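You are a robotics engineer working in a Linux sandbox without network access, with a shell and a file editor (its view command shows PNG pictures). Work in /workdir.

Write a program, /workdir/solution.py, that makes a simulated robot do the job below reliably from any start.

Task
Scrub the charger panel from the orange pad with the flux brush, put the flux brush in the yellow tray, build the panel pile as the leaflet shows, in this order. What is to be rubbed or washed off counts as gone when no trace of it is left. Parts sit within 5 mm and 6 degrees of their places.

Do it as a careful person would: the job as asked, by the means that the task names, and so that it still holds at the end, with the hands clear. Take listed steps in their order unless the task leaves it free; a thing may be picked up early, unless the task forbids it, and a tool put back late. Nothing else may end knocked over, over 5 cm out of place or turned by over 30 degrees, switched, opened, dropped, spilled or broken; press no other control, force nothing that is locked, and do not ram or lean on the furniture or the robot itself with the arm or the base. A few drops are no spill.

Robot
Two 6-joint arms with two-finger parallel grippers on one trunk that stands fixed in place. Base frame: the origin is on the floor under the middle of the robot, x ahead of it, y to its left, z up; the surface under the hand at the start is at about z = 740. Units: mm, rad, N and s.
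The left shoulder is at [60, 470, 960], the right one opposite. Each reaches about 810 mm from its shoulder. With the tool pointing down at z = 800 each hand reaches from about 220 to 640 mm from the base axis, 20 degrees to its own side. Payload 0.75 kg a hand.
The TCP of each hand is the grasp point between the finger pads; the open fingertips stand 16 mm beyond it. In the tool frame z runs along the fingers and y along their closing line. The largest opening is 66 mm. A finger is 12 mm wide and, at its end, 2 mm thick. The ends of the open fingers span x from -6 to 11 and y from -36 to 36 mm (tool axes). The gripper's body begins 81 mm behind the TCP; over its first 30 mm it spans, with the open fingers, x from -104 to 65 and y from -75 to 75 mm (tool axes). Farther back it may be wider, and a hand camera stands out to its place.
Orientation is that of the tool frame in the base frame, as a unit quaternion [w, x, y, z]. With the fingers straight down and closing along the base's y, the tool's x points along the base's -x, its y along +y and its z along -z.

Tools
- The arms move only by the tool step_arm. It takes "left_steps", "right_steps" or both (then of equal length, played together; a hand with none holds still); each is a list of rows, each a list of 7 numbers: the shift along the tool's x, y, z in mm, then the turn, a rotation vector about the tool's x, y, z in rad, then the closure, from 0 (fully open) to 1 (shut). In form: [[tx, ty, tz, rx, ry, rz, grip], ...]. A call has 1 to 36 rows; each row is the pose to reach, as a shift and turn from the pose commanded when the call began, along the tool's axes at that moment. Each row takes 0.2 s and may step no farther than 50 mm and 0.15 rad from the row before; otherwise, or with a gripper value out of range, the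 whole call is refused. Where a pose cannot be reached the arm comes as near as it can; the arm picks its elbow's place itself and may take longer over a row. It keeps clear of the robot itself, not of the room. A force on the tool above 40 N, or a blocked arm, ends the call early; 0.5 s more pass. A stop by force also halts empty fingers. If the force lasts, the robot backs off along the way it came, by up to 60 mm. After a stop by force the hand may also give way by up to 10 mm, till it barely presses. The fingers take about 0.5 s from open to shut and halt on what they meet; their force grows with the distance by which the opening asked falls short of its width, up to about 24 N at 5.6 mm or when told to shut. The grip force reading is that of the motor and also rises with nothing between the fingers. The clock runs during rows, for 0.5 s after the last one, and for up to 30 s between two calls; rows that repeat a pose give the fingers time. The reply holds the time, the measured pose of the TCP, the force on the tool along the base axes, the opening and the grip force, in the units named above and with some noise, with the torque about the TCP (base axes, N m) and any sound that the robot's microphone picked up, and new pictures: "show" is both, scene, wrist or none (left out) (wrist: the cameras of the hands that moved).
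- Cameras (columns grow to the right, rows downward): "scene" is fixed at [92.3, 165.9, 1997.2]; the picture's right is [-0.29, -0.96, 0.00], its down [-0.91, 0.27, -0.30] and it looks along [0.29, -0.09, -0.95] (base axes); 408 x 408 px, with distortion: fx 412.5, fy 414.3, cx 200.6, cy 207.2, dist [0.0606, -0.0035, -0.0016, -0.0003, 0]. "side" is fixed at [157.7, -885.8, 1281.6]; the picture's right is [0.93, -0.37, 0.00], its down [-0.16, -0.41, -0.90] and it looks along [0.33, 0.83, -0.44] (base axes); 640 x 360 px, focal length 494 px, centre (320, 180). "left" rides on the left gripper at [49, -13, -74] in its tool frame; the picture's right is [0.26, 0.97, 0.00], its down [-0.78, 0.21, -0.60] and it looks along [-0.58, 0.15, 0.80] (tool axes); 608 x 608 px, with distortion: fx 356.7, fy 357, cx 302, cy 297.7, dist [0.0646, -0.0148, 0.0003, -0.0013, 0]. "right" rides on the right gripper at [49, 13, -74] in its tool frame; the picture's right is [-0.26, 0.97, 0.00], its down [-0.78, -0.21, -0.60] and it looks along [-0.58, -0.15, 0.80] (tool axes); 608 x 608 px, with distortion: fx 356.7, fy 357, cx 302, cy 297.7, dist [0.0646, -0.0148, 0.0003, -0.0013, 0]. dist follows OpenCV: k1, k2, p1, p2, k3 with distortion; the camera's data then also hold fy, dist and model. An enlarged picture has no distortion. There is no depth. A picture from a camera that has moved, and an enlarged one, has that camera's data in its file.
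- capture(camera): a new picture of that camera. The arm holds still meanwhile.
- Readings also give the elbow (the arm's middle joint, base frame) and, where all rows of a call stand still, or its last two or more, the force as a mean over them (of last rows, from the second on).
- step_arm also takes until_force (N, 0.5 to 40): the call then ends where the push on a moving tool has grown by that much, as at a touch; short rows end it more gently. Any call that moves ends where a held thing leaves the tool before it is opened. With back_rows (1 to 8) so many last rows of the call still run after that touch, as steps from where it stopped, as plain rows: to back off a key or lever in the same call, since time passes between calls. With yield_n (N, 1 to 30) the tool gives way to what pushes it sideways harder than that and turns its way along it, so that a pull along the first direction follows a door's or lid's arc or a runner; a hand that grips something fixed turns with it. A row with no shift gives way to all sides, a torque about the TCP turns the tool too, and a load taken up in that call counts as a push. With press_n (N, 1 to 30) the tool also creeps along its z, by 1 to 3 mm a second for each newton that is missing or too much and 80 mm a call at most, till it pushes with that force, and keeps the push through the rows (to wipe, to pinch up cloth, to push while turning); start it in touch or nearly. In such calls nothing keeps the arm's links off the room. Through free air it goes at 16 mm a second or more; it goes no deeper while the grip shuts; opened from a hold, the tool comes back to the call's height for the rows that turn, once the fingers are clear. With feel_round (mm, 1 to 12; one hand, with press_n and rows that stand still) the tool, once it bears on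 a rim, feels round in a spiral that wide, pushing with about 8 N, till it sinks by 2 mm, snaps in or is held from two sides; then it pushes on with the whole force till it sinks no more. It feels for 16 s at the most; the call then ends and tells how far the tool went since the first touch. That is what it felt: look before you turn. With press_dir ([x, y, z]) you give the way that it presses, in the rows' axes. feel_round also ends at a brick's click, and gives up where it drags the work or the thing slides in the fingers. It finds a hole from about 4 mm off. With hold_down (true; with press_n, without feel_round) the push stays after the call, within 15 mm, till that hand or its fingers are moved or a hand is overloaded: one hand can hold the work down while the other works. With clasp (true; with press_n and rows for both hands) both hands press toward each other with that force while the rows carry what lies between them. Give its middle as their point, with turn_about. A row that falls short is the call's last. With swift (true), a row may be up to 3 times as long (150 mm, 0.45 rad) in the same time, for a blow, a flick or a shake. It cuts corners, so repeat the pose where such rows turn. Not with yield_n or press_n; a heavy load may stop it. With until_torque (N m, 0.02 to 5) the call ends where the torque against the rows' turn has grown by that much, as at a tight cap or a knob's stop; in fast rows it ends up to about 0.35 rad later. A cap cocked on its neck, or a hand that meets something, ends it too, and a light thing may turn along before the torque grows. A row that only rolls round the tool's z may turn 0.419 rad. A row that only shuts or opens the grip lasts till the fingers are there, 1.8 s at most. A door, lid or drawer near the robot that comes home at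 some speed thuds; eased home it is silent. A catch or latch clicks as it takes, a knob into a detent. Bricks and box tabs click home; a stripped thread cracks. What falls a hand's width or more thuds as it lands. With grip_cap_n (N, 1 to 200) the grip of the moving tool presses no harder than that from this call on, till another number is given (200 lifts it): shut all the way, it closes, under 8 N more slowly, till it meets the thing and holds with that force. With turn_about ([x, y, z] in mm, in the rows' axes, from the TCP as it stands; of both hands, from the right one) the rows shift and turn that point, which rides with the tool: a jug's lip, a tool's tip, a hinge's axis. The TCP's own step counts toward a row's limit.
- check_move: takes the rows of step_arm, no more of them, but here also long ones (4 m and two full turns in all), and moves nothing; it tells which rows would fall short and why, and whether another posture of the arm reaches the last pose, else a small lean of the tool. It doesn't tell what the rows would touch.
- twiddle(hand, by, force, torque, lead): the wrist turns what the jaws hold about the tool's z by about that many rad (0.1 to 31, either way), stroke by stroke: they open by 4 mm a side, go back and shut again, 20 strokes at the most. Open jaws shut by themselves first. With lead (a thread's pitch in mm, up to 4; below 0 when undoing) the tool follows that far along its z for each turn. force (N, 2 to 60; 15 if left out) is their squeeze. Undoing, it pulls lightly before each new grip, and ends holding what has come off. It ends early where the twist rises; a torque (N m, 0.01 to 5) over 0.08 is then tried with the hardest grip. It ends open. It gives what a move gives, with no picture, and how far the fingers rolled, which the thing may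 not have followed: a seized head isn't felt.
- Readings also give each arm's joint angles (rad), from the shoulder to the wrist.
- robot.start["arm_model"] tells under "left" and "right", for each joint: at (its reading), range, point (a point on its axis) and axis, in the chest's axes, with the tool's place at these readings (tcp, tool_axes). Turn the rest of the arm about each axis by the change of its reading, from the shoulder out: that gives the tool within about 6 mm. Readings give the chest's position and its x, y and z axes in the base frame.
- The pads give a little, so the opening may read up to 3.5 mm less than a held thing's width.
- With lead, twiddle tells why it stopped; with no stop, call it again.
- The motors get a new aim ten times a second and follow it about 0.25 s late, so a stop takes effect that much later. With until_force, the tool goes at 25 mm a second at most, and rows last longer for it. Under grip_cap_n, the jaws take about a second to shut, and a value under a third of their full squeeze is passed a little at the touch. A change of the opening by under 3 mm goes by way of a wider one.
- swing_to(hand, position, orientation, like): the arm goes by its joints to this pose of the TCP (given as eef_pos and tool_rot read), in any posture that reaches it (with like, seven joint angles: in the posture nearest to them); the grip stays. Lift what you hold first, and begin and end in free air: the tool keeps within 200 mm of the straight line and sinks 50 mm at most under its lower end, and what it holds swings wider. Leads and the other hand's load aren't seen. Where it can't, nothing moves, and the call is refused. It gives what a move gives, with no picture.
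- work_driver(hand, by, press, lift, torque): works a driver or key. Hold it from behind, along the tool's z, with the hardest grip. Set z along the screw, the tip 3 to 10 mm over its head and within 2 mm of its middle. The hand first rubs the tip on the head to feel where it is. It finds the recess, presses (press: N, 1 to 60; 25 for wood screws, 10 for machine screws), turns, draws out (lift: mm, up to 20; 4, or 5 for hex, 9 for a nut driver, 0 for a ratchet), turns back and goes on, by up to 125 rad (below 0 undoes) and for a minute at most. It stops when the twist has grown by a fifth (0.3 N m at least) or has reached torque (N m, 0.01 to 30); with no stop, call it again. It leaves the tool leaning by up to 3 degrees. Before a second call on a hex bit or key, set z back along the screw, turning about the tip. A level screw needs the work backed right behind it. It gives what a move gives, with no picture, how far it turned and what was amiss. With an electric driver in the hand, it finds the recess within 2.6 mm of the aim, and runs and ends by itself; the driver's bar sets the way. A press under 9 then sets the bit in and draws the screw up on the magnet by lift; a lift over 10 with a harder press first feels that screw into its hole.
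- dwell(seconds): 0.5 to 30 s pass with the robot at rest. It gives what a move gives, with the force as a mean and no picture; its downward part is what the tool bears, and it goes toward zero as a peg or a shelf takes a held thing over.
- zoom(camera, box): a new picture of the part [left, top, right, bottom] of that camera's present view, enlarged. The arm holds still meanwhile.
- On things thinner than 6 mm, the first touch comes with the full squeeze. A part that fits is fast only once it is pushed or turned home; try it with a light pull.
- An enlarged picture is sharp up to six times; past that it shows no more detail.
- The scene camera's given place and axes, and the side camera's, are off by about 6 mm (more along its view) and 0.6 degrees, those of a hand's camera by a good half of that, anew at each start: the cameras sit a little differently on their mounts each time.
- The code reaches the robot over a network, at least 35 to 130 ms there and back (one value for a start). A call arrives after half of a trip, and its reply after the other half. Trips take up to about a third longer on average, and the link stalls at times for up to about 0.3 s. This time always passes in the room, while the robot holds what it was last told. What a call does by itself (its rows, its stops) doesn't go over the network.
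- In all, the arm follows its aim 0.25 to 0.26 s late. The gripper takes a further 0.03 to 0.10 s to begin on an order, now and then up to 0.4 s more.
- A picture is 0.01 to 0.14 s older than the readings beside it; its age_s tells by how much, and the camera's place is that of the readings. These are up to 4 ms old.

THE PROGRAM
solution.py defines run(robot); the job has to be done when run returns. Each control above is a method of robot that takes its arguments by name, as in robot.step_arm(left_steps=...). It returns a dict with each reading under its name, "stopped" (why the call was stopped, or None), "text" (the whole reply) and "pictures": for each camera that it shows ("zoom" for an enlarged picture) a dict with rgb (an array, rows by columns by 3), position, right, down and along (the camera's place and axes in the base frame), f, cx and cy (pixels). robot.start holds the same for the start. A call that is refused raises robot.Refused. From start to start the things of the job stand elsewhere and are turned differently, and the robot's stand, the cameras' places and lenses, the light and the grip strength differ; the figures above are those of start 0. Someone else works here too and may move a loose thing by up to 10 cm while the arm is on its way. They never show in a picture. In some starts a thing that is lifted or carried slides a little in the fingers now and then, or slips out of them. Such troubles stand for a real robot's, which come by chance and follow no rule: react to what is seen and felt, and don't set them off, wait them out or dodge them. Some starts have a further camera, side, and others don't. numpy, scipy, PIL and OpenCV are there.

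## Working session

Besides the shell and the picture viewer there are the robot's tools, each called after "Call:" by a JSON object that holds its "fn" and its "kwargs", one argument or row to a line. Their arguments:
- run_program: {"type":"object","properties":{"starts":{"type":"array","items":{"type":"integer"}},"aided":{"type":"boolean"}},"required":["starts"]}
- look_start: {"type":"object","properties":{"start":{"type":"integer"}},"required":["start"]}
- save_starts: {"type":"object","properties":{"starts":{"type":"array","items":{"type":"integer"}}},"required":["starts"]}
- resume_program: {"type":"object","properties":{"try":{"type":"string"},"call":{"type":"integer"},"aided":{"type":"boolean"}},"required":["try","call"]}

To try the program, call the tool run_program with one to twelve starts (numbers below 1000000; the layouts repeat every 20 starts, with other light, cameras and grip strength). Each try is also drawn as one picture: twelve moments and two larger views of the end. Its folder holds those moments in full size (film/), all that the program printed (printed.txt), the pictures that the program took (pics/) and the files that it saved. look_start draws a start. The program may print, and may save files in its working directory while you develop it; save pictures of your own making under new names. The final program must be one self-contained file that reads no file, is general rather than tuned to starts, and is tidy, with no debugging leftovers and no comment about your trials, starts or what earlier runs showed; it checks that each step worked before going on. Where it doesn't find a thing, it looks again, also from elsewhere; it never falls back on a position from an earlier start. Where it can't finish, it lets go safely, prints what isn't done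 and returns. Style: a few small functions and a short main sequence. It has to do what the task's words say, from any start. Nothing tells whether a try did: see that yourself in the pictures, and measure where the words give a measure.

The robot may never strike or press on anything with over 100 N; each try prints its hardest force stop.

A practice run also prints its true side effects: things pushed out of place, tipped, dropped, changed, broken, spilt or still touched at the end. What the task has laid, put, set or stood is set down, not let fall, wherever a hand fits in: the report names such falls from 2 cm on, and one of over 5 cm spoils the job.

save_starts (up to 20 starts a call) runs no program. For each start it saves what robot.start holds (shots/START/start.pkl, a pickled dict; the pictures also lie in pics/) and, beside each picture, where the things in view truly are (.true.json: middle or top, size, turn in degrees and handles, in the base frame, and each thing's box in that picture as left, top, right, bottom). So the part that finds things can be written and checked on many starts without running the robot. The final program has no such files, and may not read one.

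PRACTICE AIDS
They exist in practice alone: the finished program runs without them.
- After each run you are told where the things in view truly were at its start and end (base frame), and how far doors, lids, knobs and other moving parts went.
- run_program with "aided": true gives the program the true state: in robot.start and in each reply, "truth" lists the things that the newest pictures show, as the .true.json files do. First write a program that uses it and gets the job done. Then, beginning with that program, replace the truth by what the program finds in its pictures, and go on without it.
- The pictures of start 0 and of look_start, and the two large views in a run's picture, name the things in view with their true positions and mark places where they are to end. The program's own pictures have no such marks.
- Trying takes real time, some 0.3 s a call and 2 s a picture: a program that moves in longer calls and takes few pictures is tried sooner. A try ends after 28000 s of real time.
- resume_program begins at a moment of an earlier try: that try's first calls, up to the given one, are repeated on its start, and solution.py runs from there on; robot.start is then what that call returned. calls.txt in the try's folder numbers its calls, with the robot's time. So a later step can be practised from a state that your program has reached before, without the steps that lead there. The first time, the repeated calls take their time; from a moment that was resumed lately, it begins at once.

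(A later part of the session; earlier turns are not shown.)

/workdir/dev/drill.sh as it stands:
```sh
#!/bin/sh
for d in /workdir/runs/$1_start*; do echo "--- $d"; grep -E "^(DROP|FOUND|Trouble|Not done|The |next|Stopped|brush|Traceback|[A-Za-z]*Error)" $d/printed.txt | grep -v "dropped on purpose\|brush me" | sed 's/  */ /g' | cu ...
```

Call:
{"fn": "run_program", "kwargs": {
  "starts": [23,24,25,38],
  "aided": true
}}

```text
start 23: the program ran to its end; ended at 678 s after 397 calls; force stops 0; side effects: pile sheet on the floor; picture: runs/048_start23/film.png
truly, at the start (base frame, mm): flux brush middle [369.0, -303.0, 747.0], turned 103.0 degrees; charger panel middle [385.0, -81.0, 754.0], turned 88.0 degrees; yellow tray top [621.0, -478.0, 744.0], turned -74.0 degrees; panel carrier middle [584.0, -54.0, 778.0], turned -90.0 degrees; charger panel middle [520.0, -286.0, 749.0], turned -93.0 degrees; charger panel middle [660.0, -270.0, 749.0], turned -74.0 degrees; separator sheet middle [469.0, 282.0, 838.0], turned -1.0 degrees; charger panel middle [374.0, 152.0, 749.0], turned -106.0 degrees; charger panel middle [514.0, 173.0, 749.0], turned -91.0 degrees; separator sheet middle [470.0, 322.0, 838.0], turned -1.0 degrees; charger panel middle [686.0, 168.0, 749.0], turned -100.0 degrees; cardboard cover middle [470.0, 366.0, 838.0], turned -1.0 degrees; orange pad middle [385.0, -81.0, 742.0], turned -94.0 degrees; sheet holder middle [470.0, 326.0, 762.0], turned -91.0 degrees
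truly, at the end (base frame, mm): flux brush middle [369.0, -303.0, 747.0], turned 103.0 degrees; charger panel middle [385.0, -81.0, 754.0], turned 88.0 degrees; yellow tray top [621.0, -478.0, 744.0], turned -74.0 degrees; panel carrier middle [621.0, -58.0, 778.0], turned -92.0 degrees; charger panel middle [668.0, -61.0, 755.0], turned -91.0 degrees; charger panel middle [574.0, -58.0, 755.0], turned -91.0 degrees; separator sheet middle [622.0, -59.0, 765.0], turned -92.0 degrees; charger panel middle [576.0, -58.0, 775.0], turned -92.0 degrees; charger panel middle [666.0, -60.0, 775.0], turned -91.0 degrees; separator sheet middle [267.0, 477.0, 1.0], turned 61.0 degrees; charger panel middle [686.0, 168.0, 749.0], turned -100.0 degrees; cardboard cover middle [470.0, 366.0, 838.0], turned -1.0 degrees
truly, parts that move: bottom right small parts cabinet drawer slides from 0 (shut) to 125 (open) mm: 0 at the start, 0 to 0 on the way, 0 at the end; bottom third small parts cabinet drawer slides from 0 (shut) to 125 (open) mm: 0 at the start, 0 to 0 on the way, 0 at the end; bottom second small parts cabinet drawer slides from 0 (shut) to 125 (open) mm: 0 at the start, 0 to 0 on the way, 0 at the end; bottom left small parts cabinet drawer slides from 0 (shut) to 125 (open) mm: 0 at the start, 0 to 0 on the way, 0 at the end
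 0. 0. 0. 0.]
look 130 separator 13/34 [0. 0. 0. 0. 0. 0.]
fallen 0.25 [294.04 267.67 735.02] 28.059094848211515 672.1901477827308
look 131 separator 9/34 [0. 0. 0. 0. 0. 0.]
look 132 separator 12/34 [0. 0. 0. 0. 0. 0.]
fallen 0.22 [239.96 316.38 704.43] 32.024255651021655 636.0736200867592
look 133 separator 4/34 [0. 0. 0. 0. 0. 0.]
look 134 separator 4/34 [0. 0. 0. 0. 0. 0.]
fallen 0.07 [186.07 299.82 824.79] 20.557791300366727 776.0589946181782
look 135 separator 29/31 [0. 0. 0. 0. 0. 0.]
look 136 separator 33/34 [0. 0. 0. 0. 0. 0.]
fallen 0.65 [616.46 -68.82 772.14] 1.3307351125193152 768.4636873835493
FOUND separator fallen [616.5 -68.8 772.1] 1 true ([622.0, -59.0, 765.0], 180) look 136
Trouble: no way to bring the separator to the carrier.
look 137 carrier 35/35 [-0. -0.  0.  0.  0. -0.]
look 138 holder 34/45 [-0.  0.  0. -0.  0. -0.]
look 139 tray 28/28 [ 0. -0. -0.  0.  0. -0.]
look 140 pad 28/28 [-0. -0.  0. -0. -0.  0.]
look 141 panel 59/59 [-0.  0.  0. -0. -0. -0.]
look 142 panel 79/79 [-0. -0.  0. -0. -0. -0.]
look 143 brush 44/44 [-0. -0. -0.  0. -0.  0.]
look 144 separator 30/34 [-0.5  0.1 -0.2  0.1  0.  -0.2]
Trouble: no way to bring the separator to the carrier.
look 145 carrier 34/35 [-0.  -0.1  0.   0.   0.   0.1]
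look 146 holder 34/45 [ 0. -0.  0. -0.  0.  0.]
look 147 tray 28/28 [ 0.  0. -0.  0.  0.  0.]
look 148 pad 28/28 [ 0. -0.  0. -0. -0.  0.]
look 149 panel 59/59 [ 0. -0.  0. -0. -0. -0.]
look 150 panel 79/79 [ 0.  0.  0. -0. -0.  0.]
look 151 brush 44/44 [ 0. -0. -0.  0. -0. -0.]
look 152 separator 30/34 [-0.1  0.2 -0.   0.1  0.  -0.1]
Trouble: no way to bring the separator to the carrier.
look 153 carrier 34/35 [-0.  -0.1  0.   0.   0.   0. ]
look 154 holder 34/45 [ 0. -0.  0. -0.  0.  0.]
look 155 tray 28/28 [ 0. -0. -0.  0.  0. -0.]
look 156 pad 28/28 [-0.  0.  0. -0. -0. -0.]
look 157 panel 59/59 [-0.  0.  0. -0. -0.  0.]
look 158 panel 79/79 [-0. -0.  0. -0.  0. -0.]
look 159 brush 44/44 [ 0.  0. -0.  0. -0.  0.]
look 160 separator 29/34 [-0.   0.2 -0.   0.1  0.  -0.2]
Trouble: no way to bring the separator to the carrier.
look 161 carrier 34/35 [ 0.  -0.1  0.   0.   0.   0. ]
look 162 holder 34/45 [ 0.  0.  0. -0.  0.  0.]
look 163 tray 28/28 [ 0. -0. -0.  0.  0. -0.]
look 164 pad 28/28 [ 0.  0.  0. -0. -0.  0.]
look 165 panel 59/59 [-0. -0.  0. -0. -0. -0.]
look 166 panel 79/79 [ 0. -0.  0. -0.  0.  0.]
look 167 brush 44/44 [ 0.  0. -0.  0. -0. -0.]
look 168 separator 28/34 [-0.   0.1 -0.   0.   0.  -0.1]
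Not done: STUCK

start 24: the program ran to its end; ended at 551 s after 391 calls; force stops 0; side effects: none; picture: runs/048_start24/film.png
truly, at the start (base frame, mm): flux brush middle [226.0, -330.0, 747.0], turned 79.0 degrees; charger panel middle [233.0, 0.0, 754.0], turned 92.0 degrees; yellow tray top [492.0, -427.0, 744.0], turned -102.0 degrees; panel carrier middle [418.0, 0.0, 778.0], turned -87.0 degrees; charger panel middle [347.0, -233.0, 749.0], turned -90.0 degrees; charger panel middle [470.0, -229.0, 749.0], turned -85.0 degrees; separator sheet middle [323.0, 335.0, 838.0], turned 7.0 degrees; charger panel middle [249.0, 193.0, 749.0], turned -92.0 degrees; charger panel middle [353.0, 215.0, 749.0], turned -89.0 degrees; separator sheet middle [318.0, 375.0, 838.0], turned 7.0 degrees; charger panel middle [599.0, 207.0, 749.0], turned -168.0 degrees; cardboard cover middle [313.0, 418.0, 838.0], turned 7.0 degrees; orange pad middle [233.0, 0.0, 742.0], turned -90.0 degrees; leaflet middle [694.0, -91.0, 873.0], turned -84.0 degrees; yellow tray middle [492.0, -427.0, 750.0], turned -102.0 degrees; bottom third small parts cabinet drawer middle [765.0, -199.0, 1079.0], slid to 0.0 (shut 0.0, open 125.0)
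truly, at the end (base frame, mm): flux brush middle [226.0, -330.0, 747.0], turned 79.0 degrees; charger panel middle [233.0, 0.0, 754.0], turned 92.0 degrees; yellow tray top [492.0, -427.0, 744.0], turned -102.0 degrees; panel carrier middle [418.0, 0.0, 778.0], turned -87.0 degrees; charger panel middle [373.0, -4.0, 775.0], turned -87.0 degrees; charger panel middle [462.0, 0.0, 775.0], turned -87.0 degrees; separator sheet middle [418.0, -1.0, 765.0], turned 93.0 degrees; charger panel middle [372.0, -3.0, 755.0], turned -87.0 degrees; charger panel middle [464.0, 3.0, 755.0], turned -87.0 degrees; separator sheet middle [417.0, 308.0, 776.0], turned 79.0 degrees; charger panel middle [599.0, 207.0, 749.0], turned -168.0 degrees; cardboard cover middle [312.0, 421.0, 838.0], turned 7.0 degrees; sheet holder middle [318.0, 379.0, 762.0], turned -83.0 degrees
truly, parts that move: bottom third small parts cabinet drawer slides from 0 (shut) to 125 (open) mm: 0 at the start, 0 to 0 on the way, 0 at the end; bottom left small parts cabinet drawer slides from 0 (shut) to 125 (open) mm: 0 at the start, 0 to 0 on the way, 0 at the end; third left small parts cabinet drawer slides from 0 (shut) to 125 (open) mm: 0 at the start, 0 to 0 on the way, 0 at the end; bottom right small parts cabinet drawer slides from 0 (shut) to 125 (open) mm: 0 at the start, 0 to 0 on the way, 0 at the end; bottom second small parts cabinet drawer slides from 0 (shut) to 125 (open) mm: 0 at the start, 0 to 0 on the way, 0 at the end
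0.]
look 152 holder 5/51 [0. 0. 0. 0. 0. 0.]
look 153 holder 2/42 [0. 0. 0. 0. 0. 0.]
look 154 holder 2/33 [0. 0. 0. 0. 0. 0.]
look 155 holder 11/38 [0. 0. 0. 0. 0. 0.]
look 156 holder 4/26 [0. 0. 0. 0. 0. 0.]
look 157 holder 4/44 [0. 0. 0. 0. 0. 0.]
look 158 holder 11/45 [0. 0. 0. 0. 0. 0.]
look 159 holder 5/25 [0. 0. 0. 0. 0. 0.]
look 160 holder 12/45 [0. 0. 0. 0. 0. 0.]
The holder was not found again.
FOUND holder flat [320.  376.1 762.5] 0 true ([318.0, 379.0, 762.0], 0) look 160
Trouble: no way to bring the separator to the carrier.
look 161 carrier 41/41 [-0.1  0.   0.   0.  -0.   0. ]
look 162 holder 21/45 [-0.9 -0.3 -0.  -0.  -0.  -0. ]
look 163 tray 25/27 [-0.  0.  0.  0.  0.  0.]
look 164 pad 28/28 [-0.  0. -0.  0.  0. -0.]
look 165 panel 58/59 [ 0.  0.  0.  0. -0. -0.]
look 166 panel 79/79 [-0. -0.  0.  0.  0. -0.]
look 167 brush 40/44 [ 0. -0.  0. -0. -0. -0.]
look 168 separator 19/28 [-0.  0.  0. -0. -0.  0.]
look 169 holder 18/45 [0. 0. 0. 0. 0. 0.]
look 170 holder 10/51 [0. 0. 0. 0. 0. 0.]
look 171 holder 8/45 [0. 0. 0. 0. 0. 0.]
look 172 holder 6/51 [0. 0. 0. 0. 0. 0.]
look 173 holder 11/38 [0. 0. 0. 0. 0. 0.]
look 174 holder 3/42 [0. 0. 0. 0. 0. 0.]
look 175 holder 2/28 [0. 0. 0. 0. 0. 0.]
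look 176 holder 2/21 [0. 0. 0. 0. 0. 0.]
look 177 holder 11/45 [0. 0. 0. 0. 0. 0.]
look 178 holder 6/44 [0. 0. 0. 0. 0. 0.]
The holder was not found again.
FOUND holder flat [320.  376.1 762.5] 0 true ([318.0, 379.0, 762.0], 0) look 178
Trouble: no way to bring the separator to the carrier.
look 179 carrier 43/43 [ 0.1 -0.   0.   0.  -0.  -0. ]
look 180 holder 21/45 [-0.9 -0.3 -0.  -0.  -0.  -0. ]
look 181 tray 25/27 [ 0. -0.  0.  0.  0. -0.]
look 182 pad 28/28 [ 0.  0. -0.  0.  0.  0.]
look 183 panel 58/59 [ 0. -0.  0.  0. -0.  0.]
look 184 panel 79/79 [-0.  0.  0.  0.  0.  0.]
look 185 brush 40/44 [ 0.  0.  0. -0. -0.  0.]
look 186 separator 18/28 [ 0.1  0.2  0.   0.  -0.   0. ]
look 187 holder 18/45 [0. 0. 0. 0. 0. 0.]
look 188 holder 7/51 [0. 0. 0. 0. 0. 0.]
look 189 holder 5/45 [0. 0. 0. 0. 0. 0.]
look 190 holder 6/51 [0. 0. 0. 0. 0. 0.]
look 191 holder 11/38 [0. 0. 0. 0. 0. 0.]
look 192 holder 3/43 [0. 0. 0. 0. 0. 0.]
look 193 holder 2/35 [0. 0. 0. 0. 0. 0.]
look 194 holder 11/45 [0. 0. 0. 0. 0. 0.]
look 195 holder 9/45 [0. 0. 0. 0. 0. 0.]
look 196 holder 2/25 [0. 0. 0. 0. 0. 0.]
look 197 holder 11/45 [0. 0. 0. 0. 0. 0.]
The holder was not found again.
FOUND holder flat [320.  376.1 762.5] 0 true ([318.0, 379.0, 762.0], 0) look 197
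Not done: STUCK

start 25: the program ran to its end; ended at 1088 s after 461 calls; force stops 0; side effects: none; picture: runs/048_start25/film.png
truly, at the start (base frame, mm): flux brush middle [257.0, -167.0, 747.0], turned 90.0 degrees; charger panel middle [290.0, 104.0, 754.0], turned 79.0 degrees; yellow tray top [465.0, -353.0, 744.0], turned -88.0 degrees; panel carrier middle [500.0, 103.0, 778.0], turned -93.0 degrees; charger panel middle [374.0, -134.0, 749.0], turned -100.0 degrees; charger panel middle [525.0, -119.0, 749.0], turned -101.0 degrees; separator sheet middle [503.0, 449.0, 838.0], turned 4.0 degrees; charger panel middle [279.0, 440.0, 749.0], turned -85.0 degrees; charger panel middle [415.0, 331.0, 749.0], turned -92.0 degrees; separator sheet middle [500.0, 489.0, 838.0], turned 4.0 degrees; charger panel middle [541.0, 324.0, 749.0], turned -93.0 degrees; cardboard cover middle [497.0, 533.0, 838.0], turned 4.0 degrees; orange pad middle [290.0, 104.0, 742.0], turned -103.0 degrees; yellow tray middle [465.0, -353.0, 750.0], turned -88.0 degrees; sheet holder middle [500.0, 493.0, 762.0], turned -86.0 degrees
truly, at the end (base frame, mm): flux brush middle [257.0, -167.0, 747.0], turned 90.0 degrees; charger panel middle [290.0, 102.0, 754.0], turned 78.0 degrees; yellow tray top [465.0, -353.0, 744.0], turned -88.0 degrees; panel carrier middle [500.0, 103.0, 778.0], turned -93.0 degrees; charger panel middle [374.0, -134.0, 749.0], turned -100.0 degrees; charger panel middle [525.0, -119.0, 749.0], turned -101.0 degrees; separator sheet middle [251.0, 76.0, 764.0], turned -61.0 degrees; charger panel middle [279.0, 440.0, 749.0], turned -85.0 degrees; charger panel middle [454.0, 106.0, 755.0], turned -93.0 degrees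; separator sheet middle [500.0, 489.0, 838.0], turned 4.0 degrees; charger panel middle [545.0, 99.0, 755.0], turned -94.0 degrees; cardboard cover middle [497.0, 533.0, 838.0], turned 4.0 degrees
truly, parts that move: bottom left small parts cabinet drawer slides from 0 (shut) to 125 (open) mm: 0 at the start, 0 to 0 on the way, 0 at the end; bottom third small parts cabinet drawer slides from 0 (shut) to 125 (open) mm: 0 at the start, 0 to 0 on the way, 0 at the end; bottom right small parts cabinet drawer slides from 0 (shut) to 125 (open) mm: 0 at the start, 0 to 0 on the way, 0 at the end; bottom second small parts cabinet drawer slides from 0 (shut) to 125 (open) mm: 0 at the start, 0 to 0 on the way, 0 at the end; third left small parts cabinet drawer slides from 0 (shut) to 125 (open) mm: 0 at the start, 0 to 0 on the way, 0 at the end
 0. 0.]
fallen 0.17 [205.91  18.74 789.44] 120.97948267505619 735.2359568673487
look 267 panel 0/59 [0. 0. 0. 0. 0. 0.]
look 268 panel 0/59 [0. 0. 0. 0. 0. 0.]
fallen 0.02 [203.81  84.77 793.28] 121.46195872330306 729.84050408078
look 269 panel 0/59 [0. 0. 0. 0. 0. 0.]
look 270 panel 3/59 [0. 0. 0. 0. 0. 0.]
fallen 0.1 [245.87 -12.96 765.12] 146.11558489395574 726.3588253350794
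look 271 panel 2/79 [0. 0. 0. 0. 0. 0.]
look 272 panel 4/79 [0. 0. 0. 0. 0. 0.]
fallen 0.11 [316.91 217.1  794.84] 55.787614857996964 720.1926251085717
look 273 panel 9/71 [0. 0. 0. 0. 0. 0.]
look 274 panel 10/79 [0. 0. 0. 0. 0. 0.]
fallen 0.16 [ 429.59 -370.61  735.26] 26.500499440495187 695.358898838705
look 275 panel 8/76 [0. 0. 0. 0. 0. 0.]
look 276 panel 15/79 [0. 0. 0. 0. 0. 0.]
fallen 0.17 [ 508.35 -367.33  746.86] 34.11859028311765 720.3482732015617
look 277 panel 0/2 [0. 0. 0. 0. 0. 0.]
look 278 panel 0/59 [0. 0. 0. 0. 0. 0.]
fallen 0.06 [498.43 515.4  792.75] 121.4619588845502 729.3070518329255
look 279 panel 2/3 [0. 0. 0. 0. 0. 0.]
look 280 panel 7/59 [0. 0. 0. 0. 0. 0.]
fallen 0.12 [564.23 519.18 790.65] 113.11176646270644 736.019417615473
look 281 panel 1/11 [0. 0. 0. 0. 0. 0.]
look 282 panel 1/59 [0. 0. 0. 0. 0. 0.]
fallen 0.19 [543.78 537.36 765.13] 155.51562498688733 715.748330054104
look 283 panel 0/59 [0. 0. 0. 0. 0. 0.]
look 284 panel 2/59 [0. 0. 0. 0. 0. 0.]
fallen 0.11 [266.5  125.96 762.35] 141.78379200508175 692.3319434970989
look 285 panel 0/59 [0. 0. 0. 0. 0. 0.]
look 286 panel 1/59 [0. 0. 0. 0. 0. 0.]
fallen 0.02 [1027.26  294.9   764.07] 155.50173422824722 714.8387293303239
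look 287 panel 6/59 [0. 0. 0. 0. 0. 0.]
look 288 panel 5/59 [0. 0. 0. 0. 0. 0.]
fallen 0.09 [806.34 300.56 764.78] 147.05408724184315 726.5258816554457
look 289 panel 7/71 [0. 0. 0. 0. 0. 0.]
look 290 panel 9/79 [0. 0. 0. 0. 0. 0.]
fallen 0.16 [ 427.77 -367.54  742.09] 27.166657474176713 701.7982255411803
look 291 panel 0/59 [0. 0. 0. 0. 0. 0.]
look 292 panel 6/59 [0. 0. 0. 0. 0. 0.]
fallen 0.17 [273.12  13.58 767.22] 134.53267731747556 719.2874968281212
look 293 panel 2/69 [0. 0. 0. 0. 0. 0.]
look 294 panel 15/79 [0. 0. 0. 0. 0. 0.]
fallen 0.15 [ 483.08 -330.87  808.7 ] 12.231640207864494 790.9233199072286
look 295 panel 1/1 [0. 0. 0. 0. 0. 0.]
look 296 panel 1/1 [0. 0. 0. 0. 0. 0.]
fallen 0.03 [ 380.74 -515.82  761.93] 143.98441996348296 721.4368667214569
The panel was not found again.
FOUND panel flat [296.4 102.9 753.8] 180 true ([290.0, 102.0, 754.0], 180) look 296
Not done: STUCK

start 38: the program ran to its end; ended at 1028 s after 427 calls; force stops 0; side effects: none; picture: runs/048_start38/film.png
truly, at the start (base frame, mm): flux brush middle [303.0, -192.0, 747.0], turned 93.0 degrees; charger panel middle [364.0, 26.0, 754.0], turned 76.0 degrees; yellow tray top [580.0, -374.0, 744.0], turned -82.0 degrees; panel carrier middle [564.0, 55.0, 778.0], turned -92.0 degrees; charger panel middle [429.0, -199.0, 749.0], turned -96.0 degrees; charger panel middle [600.0, -178.0, 749.0], turned -107.0 degrees; separator sheet middle [541.0, 401.0, 838.0], turned -1.0 degrees; charger panel middle [315.0, 236.0, 749.0], turned -89.0 degrees; charger panel middle [438.0, 281.0, 749.0], turned -96.0 degrees; separator sheet middle [542.0, 441.0, 838.0], turned -1.0 degrees; charger panel middle [615.0, 278.0, 749.0], turned -107.0 degrees;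 cardboard cover middle [543.0, 485.0, 838.0], turned -1.0 degrees; orange pad middle [364.0, 26.0, 742.0], turned -106.0 degrees
truly, at the end (base frame, mm): flux brush middle [303.0, -192.0, 747.0], turned 93.0 degrees; charger panel middle [364.0, 26.0, 754.0], turned 76.0 degrees; yellow tray top [580.0, -374.0, 744.0], turned -82.0 degrees; panel carrier middle [564.0, 55.0, 778.0], turned -92.0 degrees; charger panel middle [429.0, -199.0, 749.0], turned -96.0 degrees; charger panel middle [600.0, -178.0, 749.0], turned -107.0 degrees; separator sheet middle [554.0, 283.0, 755.0], turned 4.0 degrees; charger panel middle [518.0, 56.0, 755.0], turned -92.0 degrees; charger panel middle [610.0, 53.0, 755.0], turned -92.0 degrees; separator sheet middle [542.0, 441.0, 838.0], turned -1.0 degrees; charger panel middle [615.0, 278.0, 749.0], turned -107.0 degrees; cardboard cover middle [543.0, 485.0, 838.0], turned -1.0 degrees
truly, parts that move: bottom left small parts cabinet drawer slides from 0 (shut) to 125 (open) mm: 0 at the start, 0 to 0 on the way, 0 at the end; bottom right small parts cabinet drawer slides from 0 (shut) to 125 (open) mm: 0 at the start, 0 to 0 on the way, 0 at the end; bottom second small parts cabinet drawer slides from 0 (shut) to 125 (open) mm: 0 at the start, 0 to 0 on the way, 0 at the end
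ble: no way to bring the separator to the carrier.
look 242 carrier 45/46 [-0. -0.  0. -0. -0. -0.]
look 243 holder 82/85 [ 0. -0.  0.  0. -0.  0.]
look 244 tray 28/28 [-0.  0. -0.  0.  0.  0.]
look 245 pad 27/27 [ 0.  0. -0.  0. -0. -0.]
look 246 panel 59/59 [ 0.  0. -0.  0.  0. -0.]
look 247 panel 79/79 [ 0. -0. -0.  0. -0.  0.]
look 248 panel 79/79 [ 0. -0. -0.  0. -0.  0.]
look 249 panel 5/66 [ 0.7 -0.3 -0.  -0.   0.   0.5]
look 250 brush 44/44 [ 0. -0.  0.  0. -0. -0.]
look 251 separator 25/34 [ 0.1  0.1  0.  -0.  -0.   0. ]
look 252 panel 4/73 [0. 0. 0. 0. 0. 0.]
look 253 panel 25/79 [0. 0. 0. 0. 0. 0.]
fallen 0.21 [ 623.47 -381.28  731.08] 4.814413045424149 726.3626347557619
look 254 panel 0/66 [0. 0. 0. 0. 0. 0.]
look 255 panel 23/79 [0. 0. 0. 0. 0. 0.]
fallen 0.14 [ 550.45 -390.98  727.84] 10.938283020227937 718.626654220312
look 256 panel 2/79 [0. 0. 0. 0. 0. 0.]
look 257 panel 19/79 [0. 0. 0. 0. 0. 0.]
fallen 0.38 [ 479.48 -294.29  815.24] 24.694548320727346 777.3951902536188
look 258 panel 6/41 [0. 0. 0. 0. 0. 0.]
look 259 panel 9/59 [0. 0. 0. 0. 0. 0.]
fallen 0.12 [586.11 427.77 804.03] 152.89908539376304 760.7225175769371
look 260 panel 3/45 [0. 0. 0. 0. 0. 0.]
look 261 panel 3/59 [0. 0. 0. 0. 0. 0.]
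fallen 0.14 [572.68 480.3  766.59] 177.64942728389457 745.4480593430347
look 262 panel 2/59 [0. 0. 0. 0. 0. 0.]
look 263 panel 1/59 [0. 0. 0. 0. 0. 0.]
fallen 0.03 [ 874.81 -152.67  763.89] 145.04938866439542 724.7708444615185
look 264 panel 3/56 [0. 0. 0. 0. 0. 0.]
look 265 panel 2/55 [0. 0. 0. 0. 0. 0.]
fallen 0.18 [1015.3   318.19  764.69] 179.517579348211 746.3860720897568
look 266 panel 3/59 [0. 0. 0. 0. 0. 0.]
look 267 panel 3/59 [0. 0. 0. 0. 0. 0.]
fallen 0.11 [881.46 149.43 761.33] 147.12927891204842 722.1099998354165
look 268 panel 0/59 [0. 0. 0. 0. 0. 0.]
look 269 panel 0/59 [0. 0. 0. 0. 0. 0.]
fallen 0.04 [ 478.02 -555.43  763.86] 155.5 714.6710580085502
look 270 panel 0/38 [0. 0. 0. 0. 0. 0.]
look 271 panel 2/44 [0. 0. 0. 0. 0. 0.]
fallen 0.15 [1013.36  351.73  755.55] 140.77312672552358 713.9787176259724
look 272 panel 1/59 [0. 0. 0. 0. 0. 0.]
look 273 panel 1/59 [0. 0. 0. 0. 0. 0.]
fallen 0.02 [ 754.34 -181.44  756.13] 154.89473250501362 705.4550757253812
look 274 panel 0/59 [0. 0. 0. 0. 0. 0.]
look 275 panel 1/59 [0. 0. 0. 0. 0. 0.]
fallen 0.03 [ 919.42 -154.91  760.04] 178.70584087083736 740.6976911858613
The panel was not found again.
FOUND panel flat [615.4 276.  748.8] 0 true ([615.0, 278.0, 749.0], 0) look 275
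Not done: STUCK
```

```bash
cd /workdir && dev/drill.sh 048 30 | grep -v "^next"
```

```text
--- /workdir/runs/048_start23
Trouble: the carrier is not where it was.
FOUND carrier flat [635.7 -54. 778. ] 0 true ([638.0, -44.0, 778.0], 0) look 27
DROP 1 separator [329. 268. 986.] t 567.7
FOUND separator fallen [294.3 176.8 794.1] 21 true ([295.0, 185.0, 788.0], 159) look 113
DROP 2 separator [ 248. 135. 1056.] t 625.4
FOUND separator fallen [616.5 -68.8 772.1] 1 true ([622.0, -59.0, 765.0], 180) look 136
Trouble: no way to bring the separator to the carrier.
Trouble: no way to bring the separator to the carrier.
Trouble: no way to bring the separator to the carrier.
Trouble: no way to bring the separator to the carrier.
Not done: STUCK
--- /workdir/runs/048_start24
Trouble: the panel is not where it was.
FOUND panel flat [411.1 200.8 748.8] 0 true ([409.0, 205.0, 749.0], 0) look 26
Trouble: the panel has slipped out of the fingers.
DROP 1 separator [450. 255. 948.] t 403.3
FOUND separator flat [425. 310.3 741. ] 0 true ([417.0, 308.0, 776.0], 16) look 91
The holder was not found again.
FOUND holder flat [320. 376.1 762.5] 0 true ([318.0, 379.0, 762.0], 0) look 103
Trouble: no way to bring the separator to the carrier.
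The holder was not found again.
FOUND holder flat [320. 376.1 762.5] 0 true ([318.0, 379.0, 762.0], 0) look 122
Trouble: no way to bring the separator to the carrier.
The holder was not found again.
FOUND holder flat [320. 376.1 762.5] 0 true ([318.0, 379.0, 762.0], 0) look 140
Trouble: no way to bring the separator to the carrier.
The holder was not found again.
FOUND holder flat [320. 376.1 762.5] 0 true ([318.0, 379.0, 762.0], 0) look 160
Trouble: no way to bring the separator to the carrier.
The holder was not found again.
FOUND holder flat [320. 376.1 762.5] 0 true ([318.0, 379.0, 762.0], 0) look 178
Trouble: no way to bring the separator to the carrier.
The holder was not found again.
FOUND holder flat [320. 376.1 762.5] 0 true ([318.0, 379.0, 762.0], 0) look 197
Not done: STUCK
--- /workdir/runs/048_start25
DROP 1 separator [536. 164. 905.] t 228.6
DROP 2 separator [ 315. 180. 1026.] t 236.8
FOUND separator fallen [302.7 98.8 761.1] 0 true ([295.0, 100.0, 764.0], 180) look 43
The pad was not found again.
FOUND pad flat [296.7 102.7 742.5] 0 true None look 54
The panel was not found again.
FOUND panel flat [296.4 102.9 753.8] 180 true ([290.0, 104.0, 754.0], 180) look 87
Trouble: the separator is not where it was.
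FOUND pad flat [ 391. -120.6 742.5] 0 true None look 103
The panel was not found again.
FOUND panel flat [296.4 102.9 753.8] 180 true ([290.0, 104.0, 754.0], 180) look 136
Trouble: the fingers missed the separator.
FOUND separator fallen [ 377.3 -449.4 907. ] 11 true ([251.0, 76.0, 764.0], 180) look 157
FOUND pad flat [ 391.4 -120.4 742.5] 0 true None look 163
The panel was not found again.
FOUND panel flat [296.4 102.9 753.8] 180 true ([290.0, 102.0, 754.0], 180) look 196
Trouble: the separator is not where it was.
FOUND pad flat [ 391.6 -120.5 742.5] 0 true None look 213
The panel was not found again.
FOUND panel flat [296.4 102.9 753.8] 180 true ([290.0, 102.0, 754.0], 180) look 246
Trouble: the separator is not where it was.
FOUND pad flat [ 391.1 -120.4 742.5] 0 true None look 263
The panel was not found again.
FOUND panel flat [296.4 102.9 753.8] 180 true ([290.0, 102.0, 754.0], 180) look 296
Not done: STUCK
--- /workdir/runs/048_start38
Trouble: the left arm stopped: stopped in row 7 (left hand): the held thing left the tool; the commanded pose 
DROP 1 separator [505. 359. 927.] t 257.0
FOUND separator flat [557.1 279.1 741. ] 0 true ([554.0, 283.0, 755.0], 174) look 56
The panel was not found again.
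FOUND panel flat [615.4 276. 748.8] 0 true ([615.0, 278.0, 749.0], 0) look 89
Trouble: no way to bring the separator to the carrier.
The panel was not found again.
FOUND panel flat [615.4 276. 748.8] 0 true ([615.0, 278.0, 749.0], 0) look 131
Trouble: no way to bring the separator to the carrier.
The panel was not found again.
FOUND panel flat [615.4 276. 748.8] 0 true ([615.0, 278.0, 749.0], 0) look 173
Trouble: no way to bring the separator to the carrier.
The panel was not found again.
FOUND panel flat [615.4 276. 748.8] 0 true ([615.0, 278.0, 749.0], 0) look 207
Trouble: no way to bring the separator to the carrier.
The panel was not found again.
FOUND panel flat [615.4 276. 748.8] 0 true ([615.0, 278.0, 749.0], 0) look 241
Trouble: no way to bring the separator to the carrier.
The panel was not found again.
FOUND panel flat [615.4 276. 748.8] 0 true ([615.0, 278.0, 749.0], 0) look 275
Not done: STUCK
```

```bash
cd /workdir && wc -l src/*.py && cat build.sh && ls dev keep && ls runs | tail -12
```

```text
    73 src/a_base.py
   166 src/b_models.py
   219 src/c_vision.py
   282 src/d_arm.py
   404 src/e_cell.py
   253 src/f_panels.py
   207 src/g_plates.py
   202 src/h_brush.py
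   166 src/i_pile.py
    94 src/j_main.py
  2066 total
#!/bin/sh
# build.sh [extra.py]: join src/*.py (and an experiment) into solution.py
cd /workdir; cat src/[a-z]_*.py $1 > solution.py
dev:
__pycache__
brief.sh
cal_s0.py
debug.py
dirt.py
drill.sh
drops.py
ed.py
fake.py
kin.py
panelfit.pkl
t1.py
t10.py
t11.py
t12.py
t13.py
t14.py
t15.py
t16.py
t17.py
t18.py
t19.py
t2.py
t20.py
t21.py
t22.py
t23.py
t24.py
t25.py
t26.py
t27.py
t28.py
t29.py
t3.py
t30.py
t31.py
t32.py
t33.py
t34.py
t35.py
t36.py
t37.py
t4.py
t5.py
t6.py
t7.py
t8.py
t9.py
util.py
vis0.py
world.py
x1.py
x2.py
x3.py
x4.py
x5.py
x6.py
x7.py
x8.py

keep:
src_043
src_046
046_start28
046_start29
046_start30
046_start31
047_start26
047_start28
047_start29
047_start31
048_start23
048_start24
048_start25
048_start38
```

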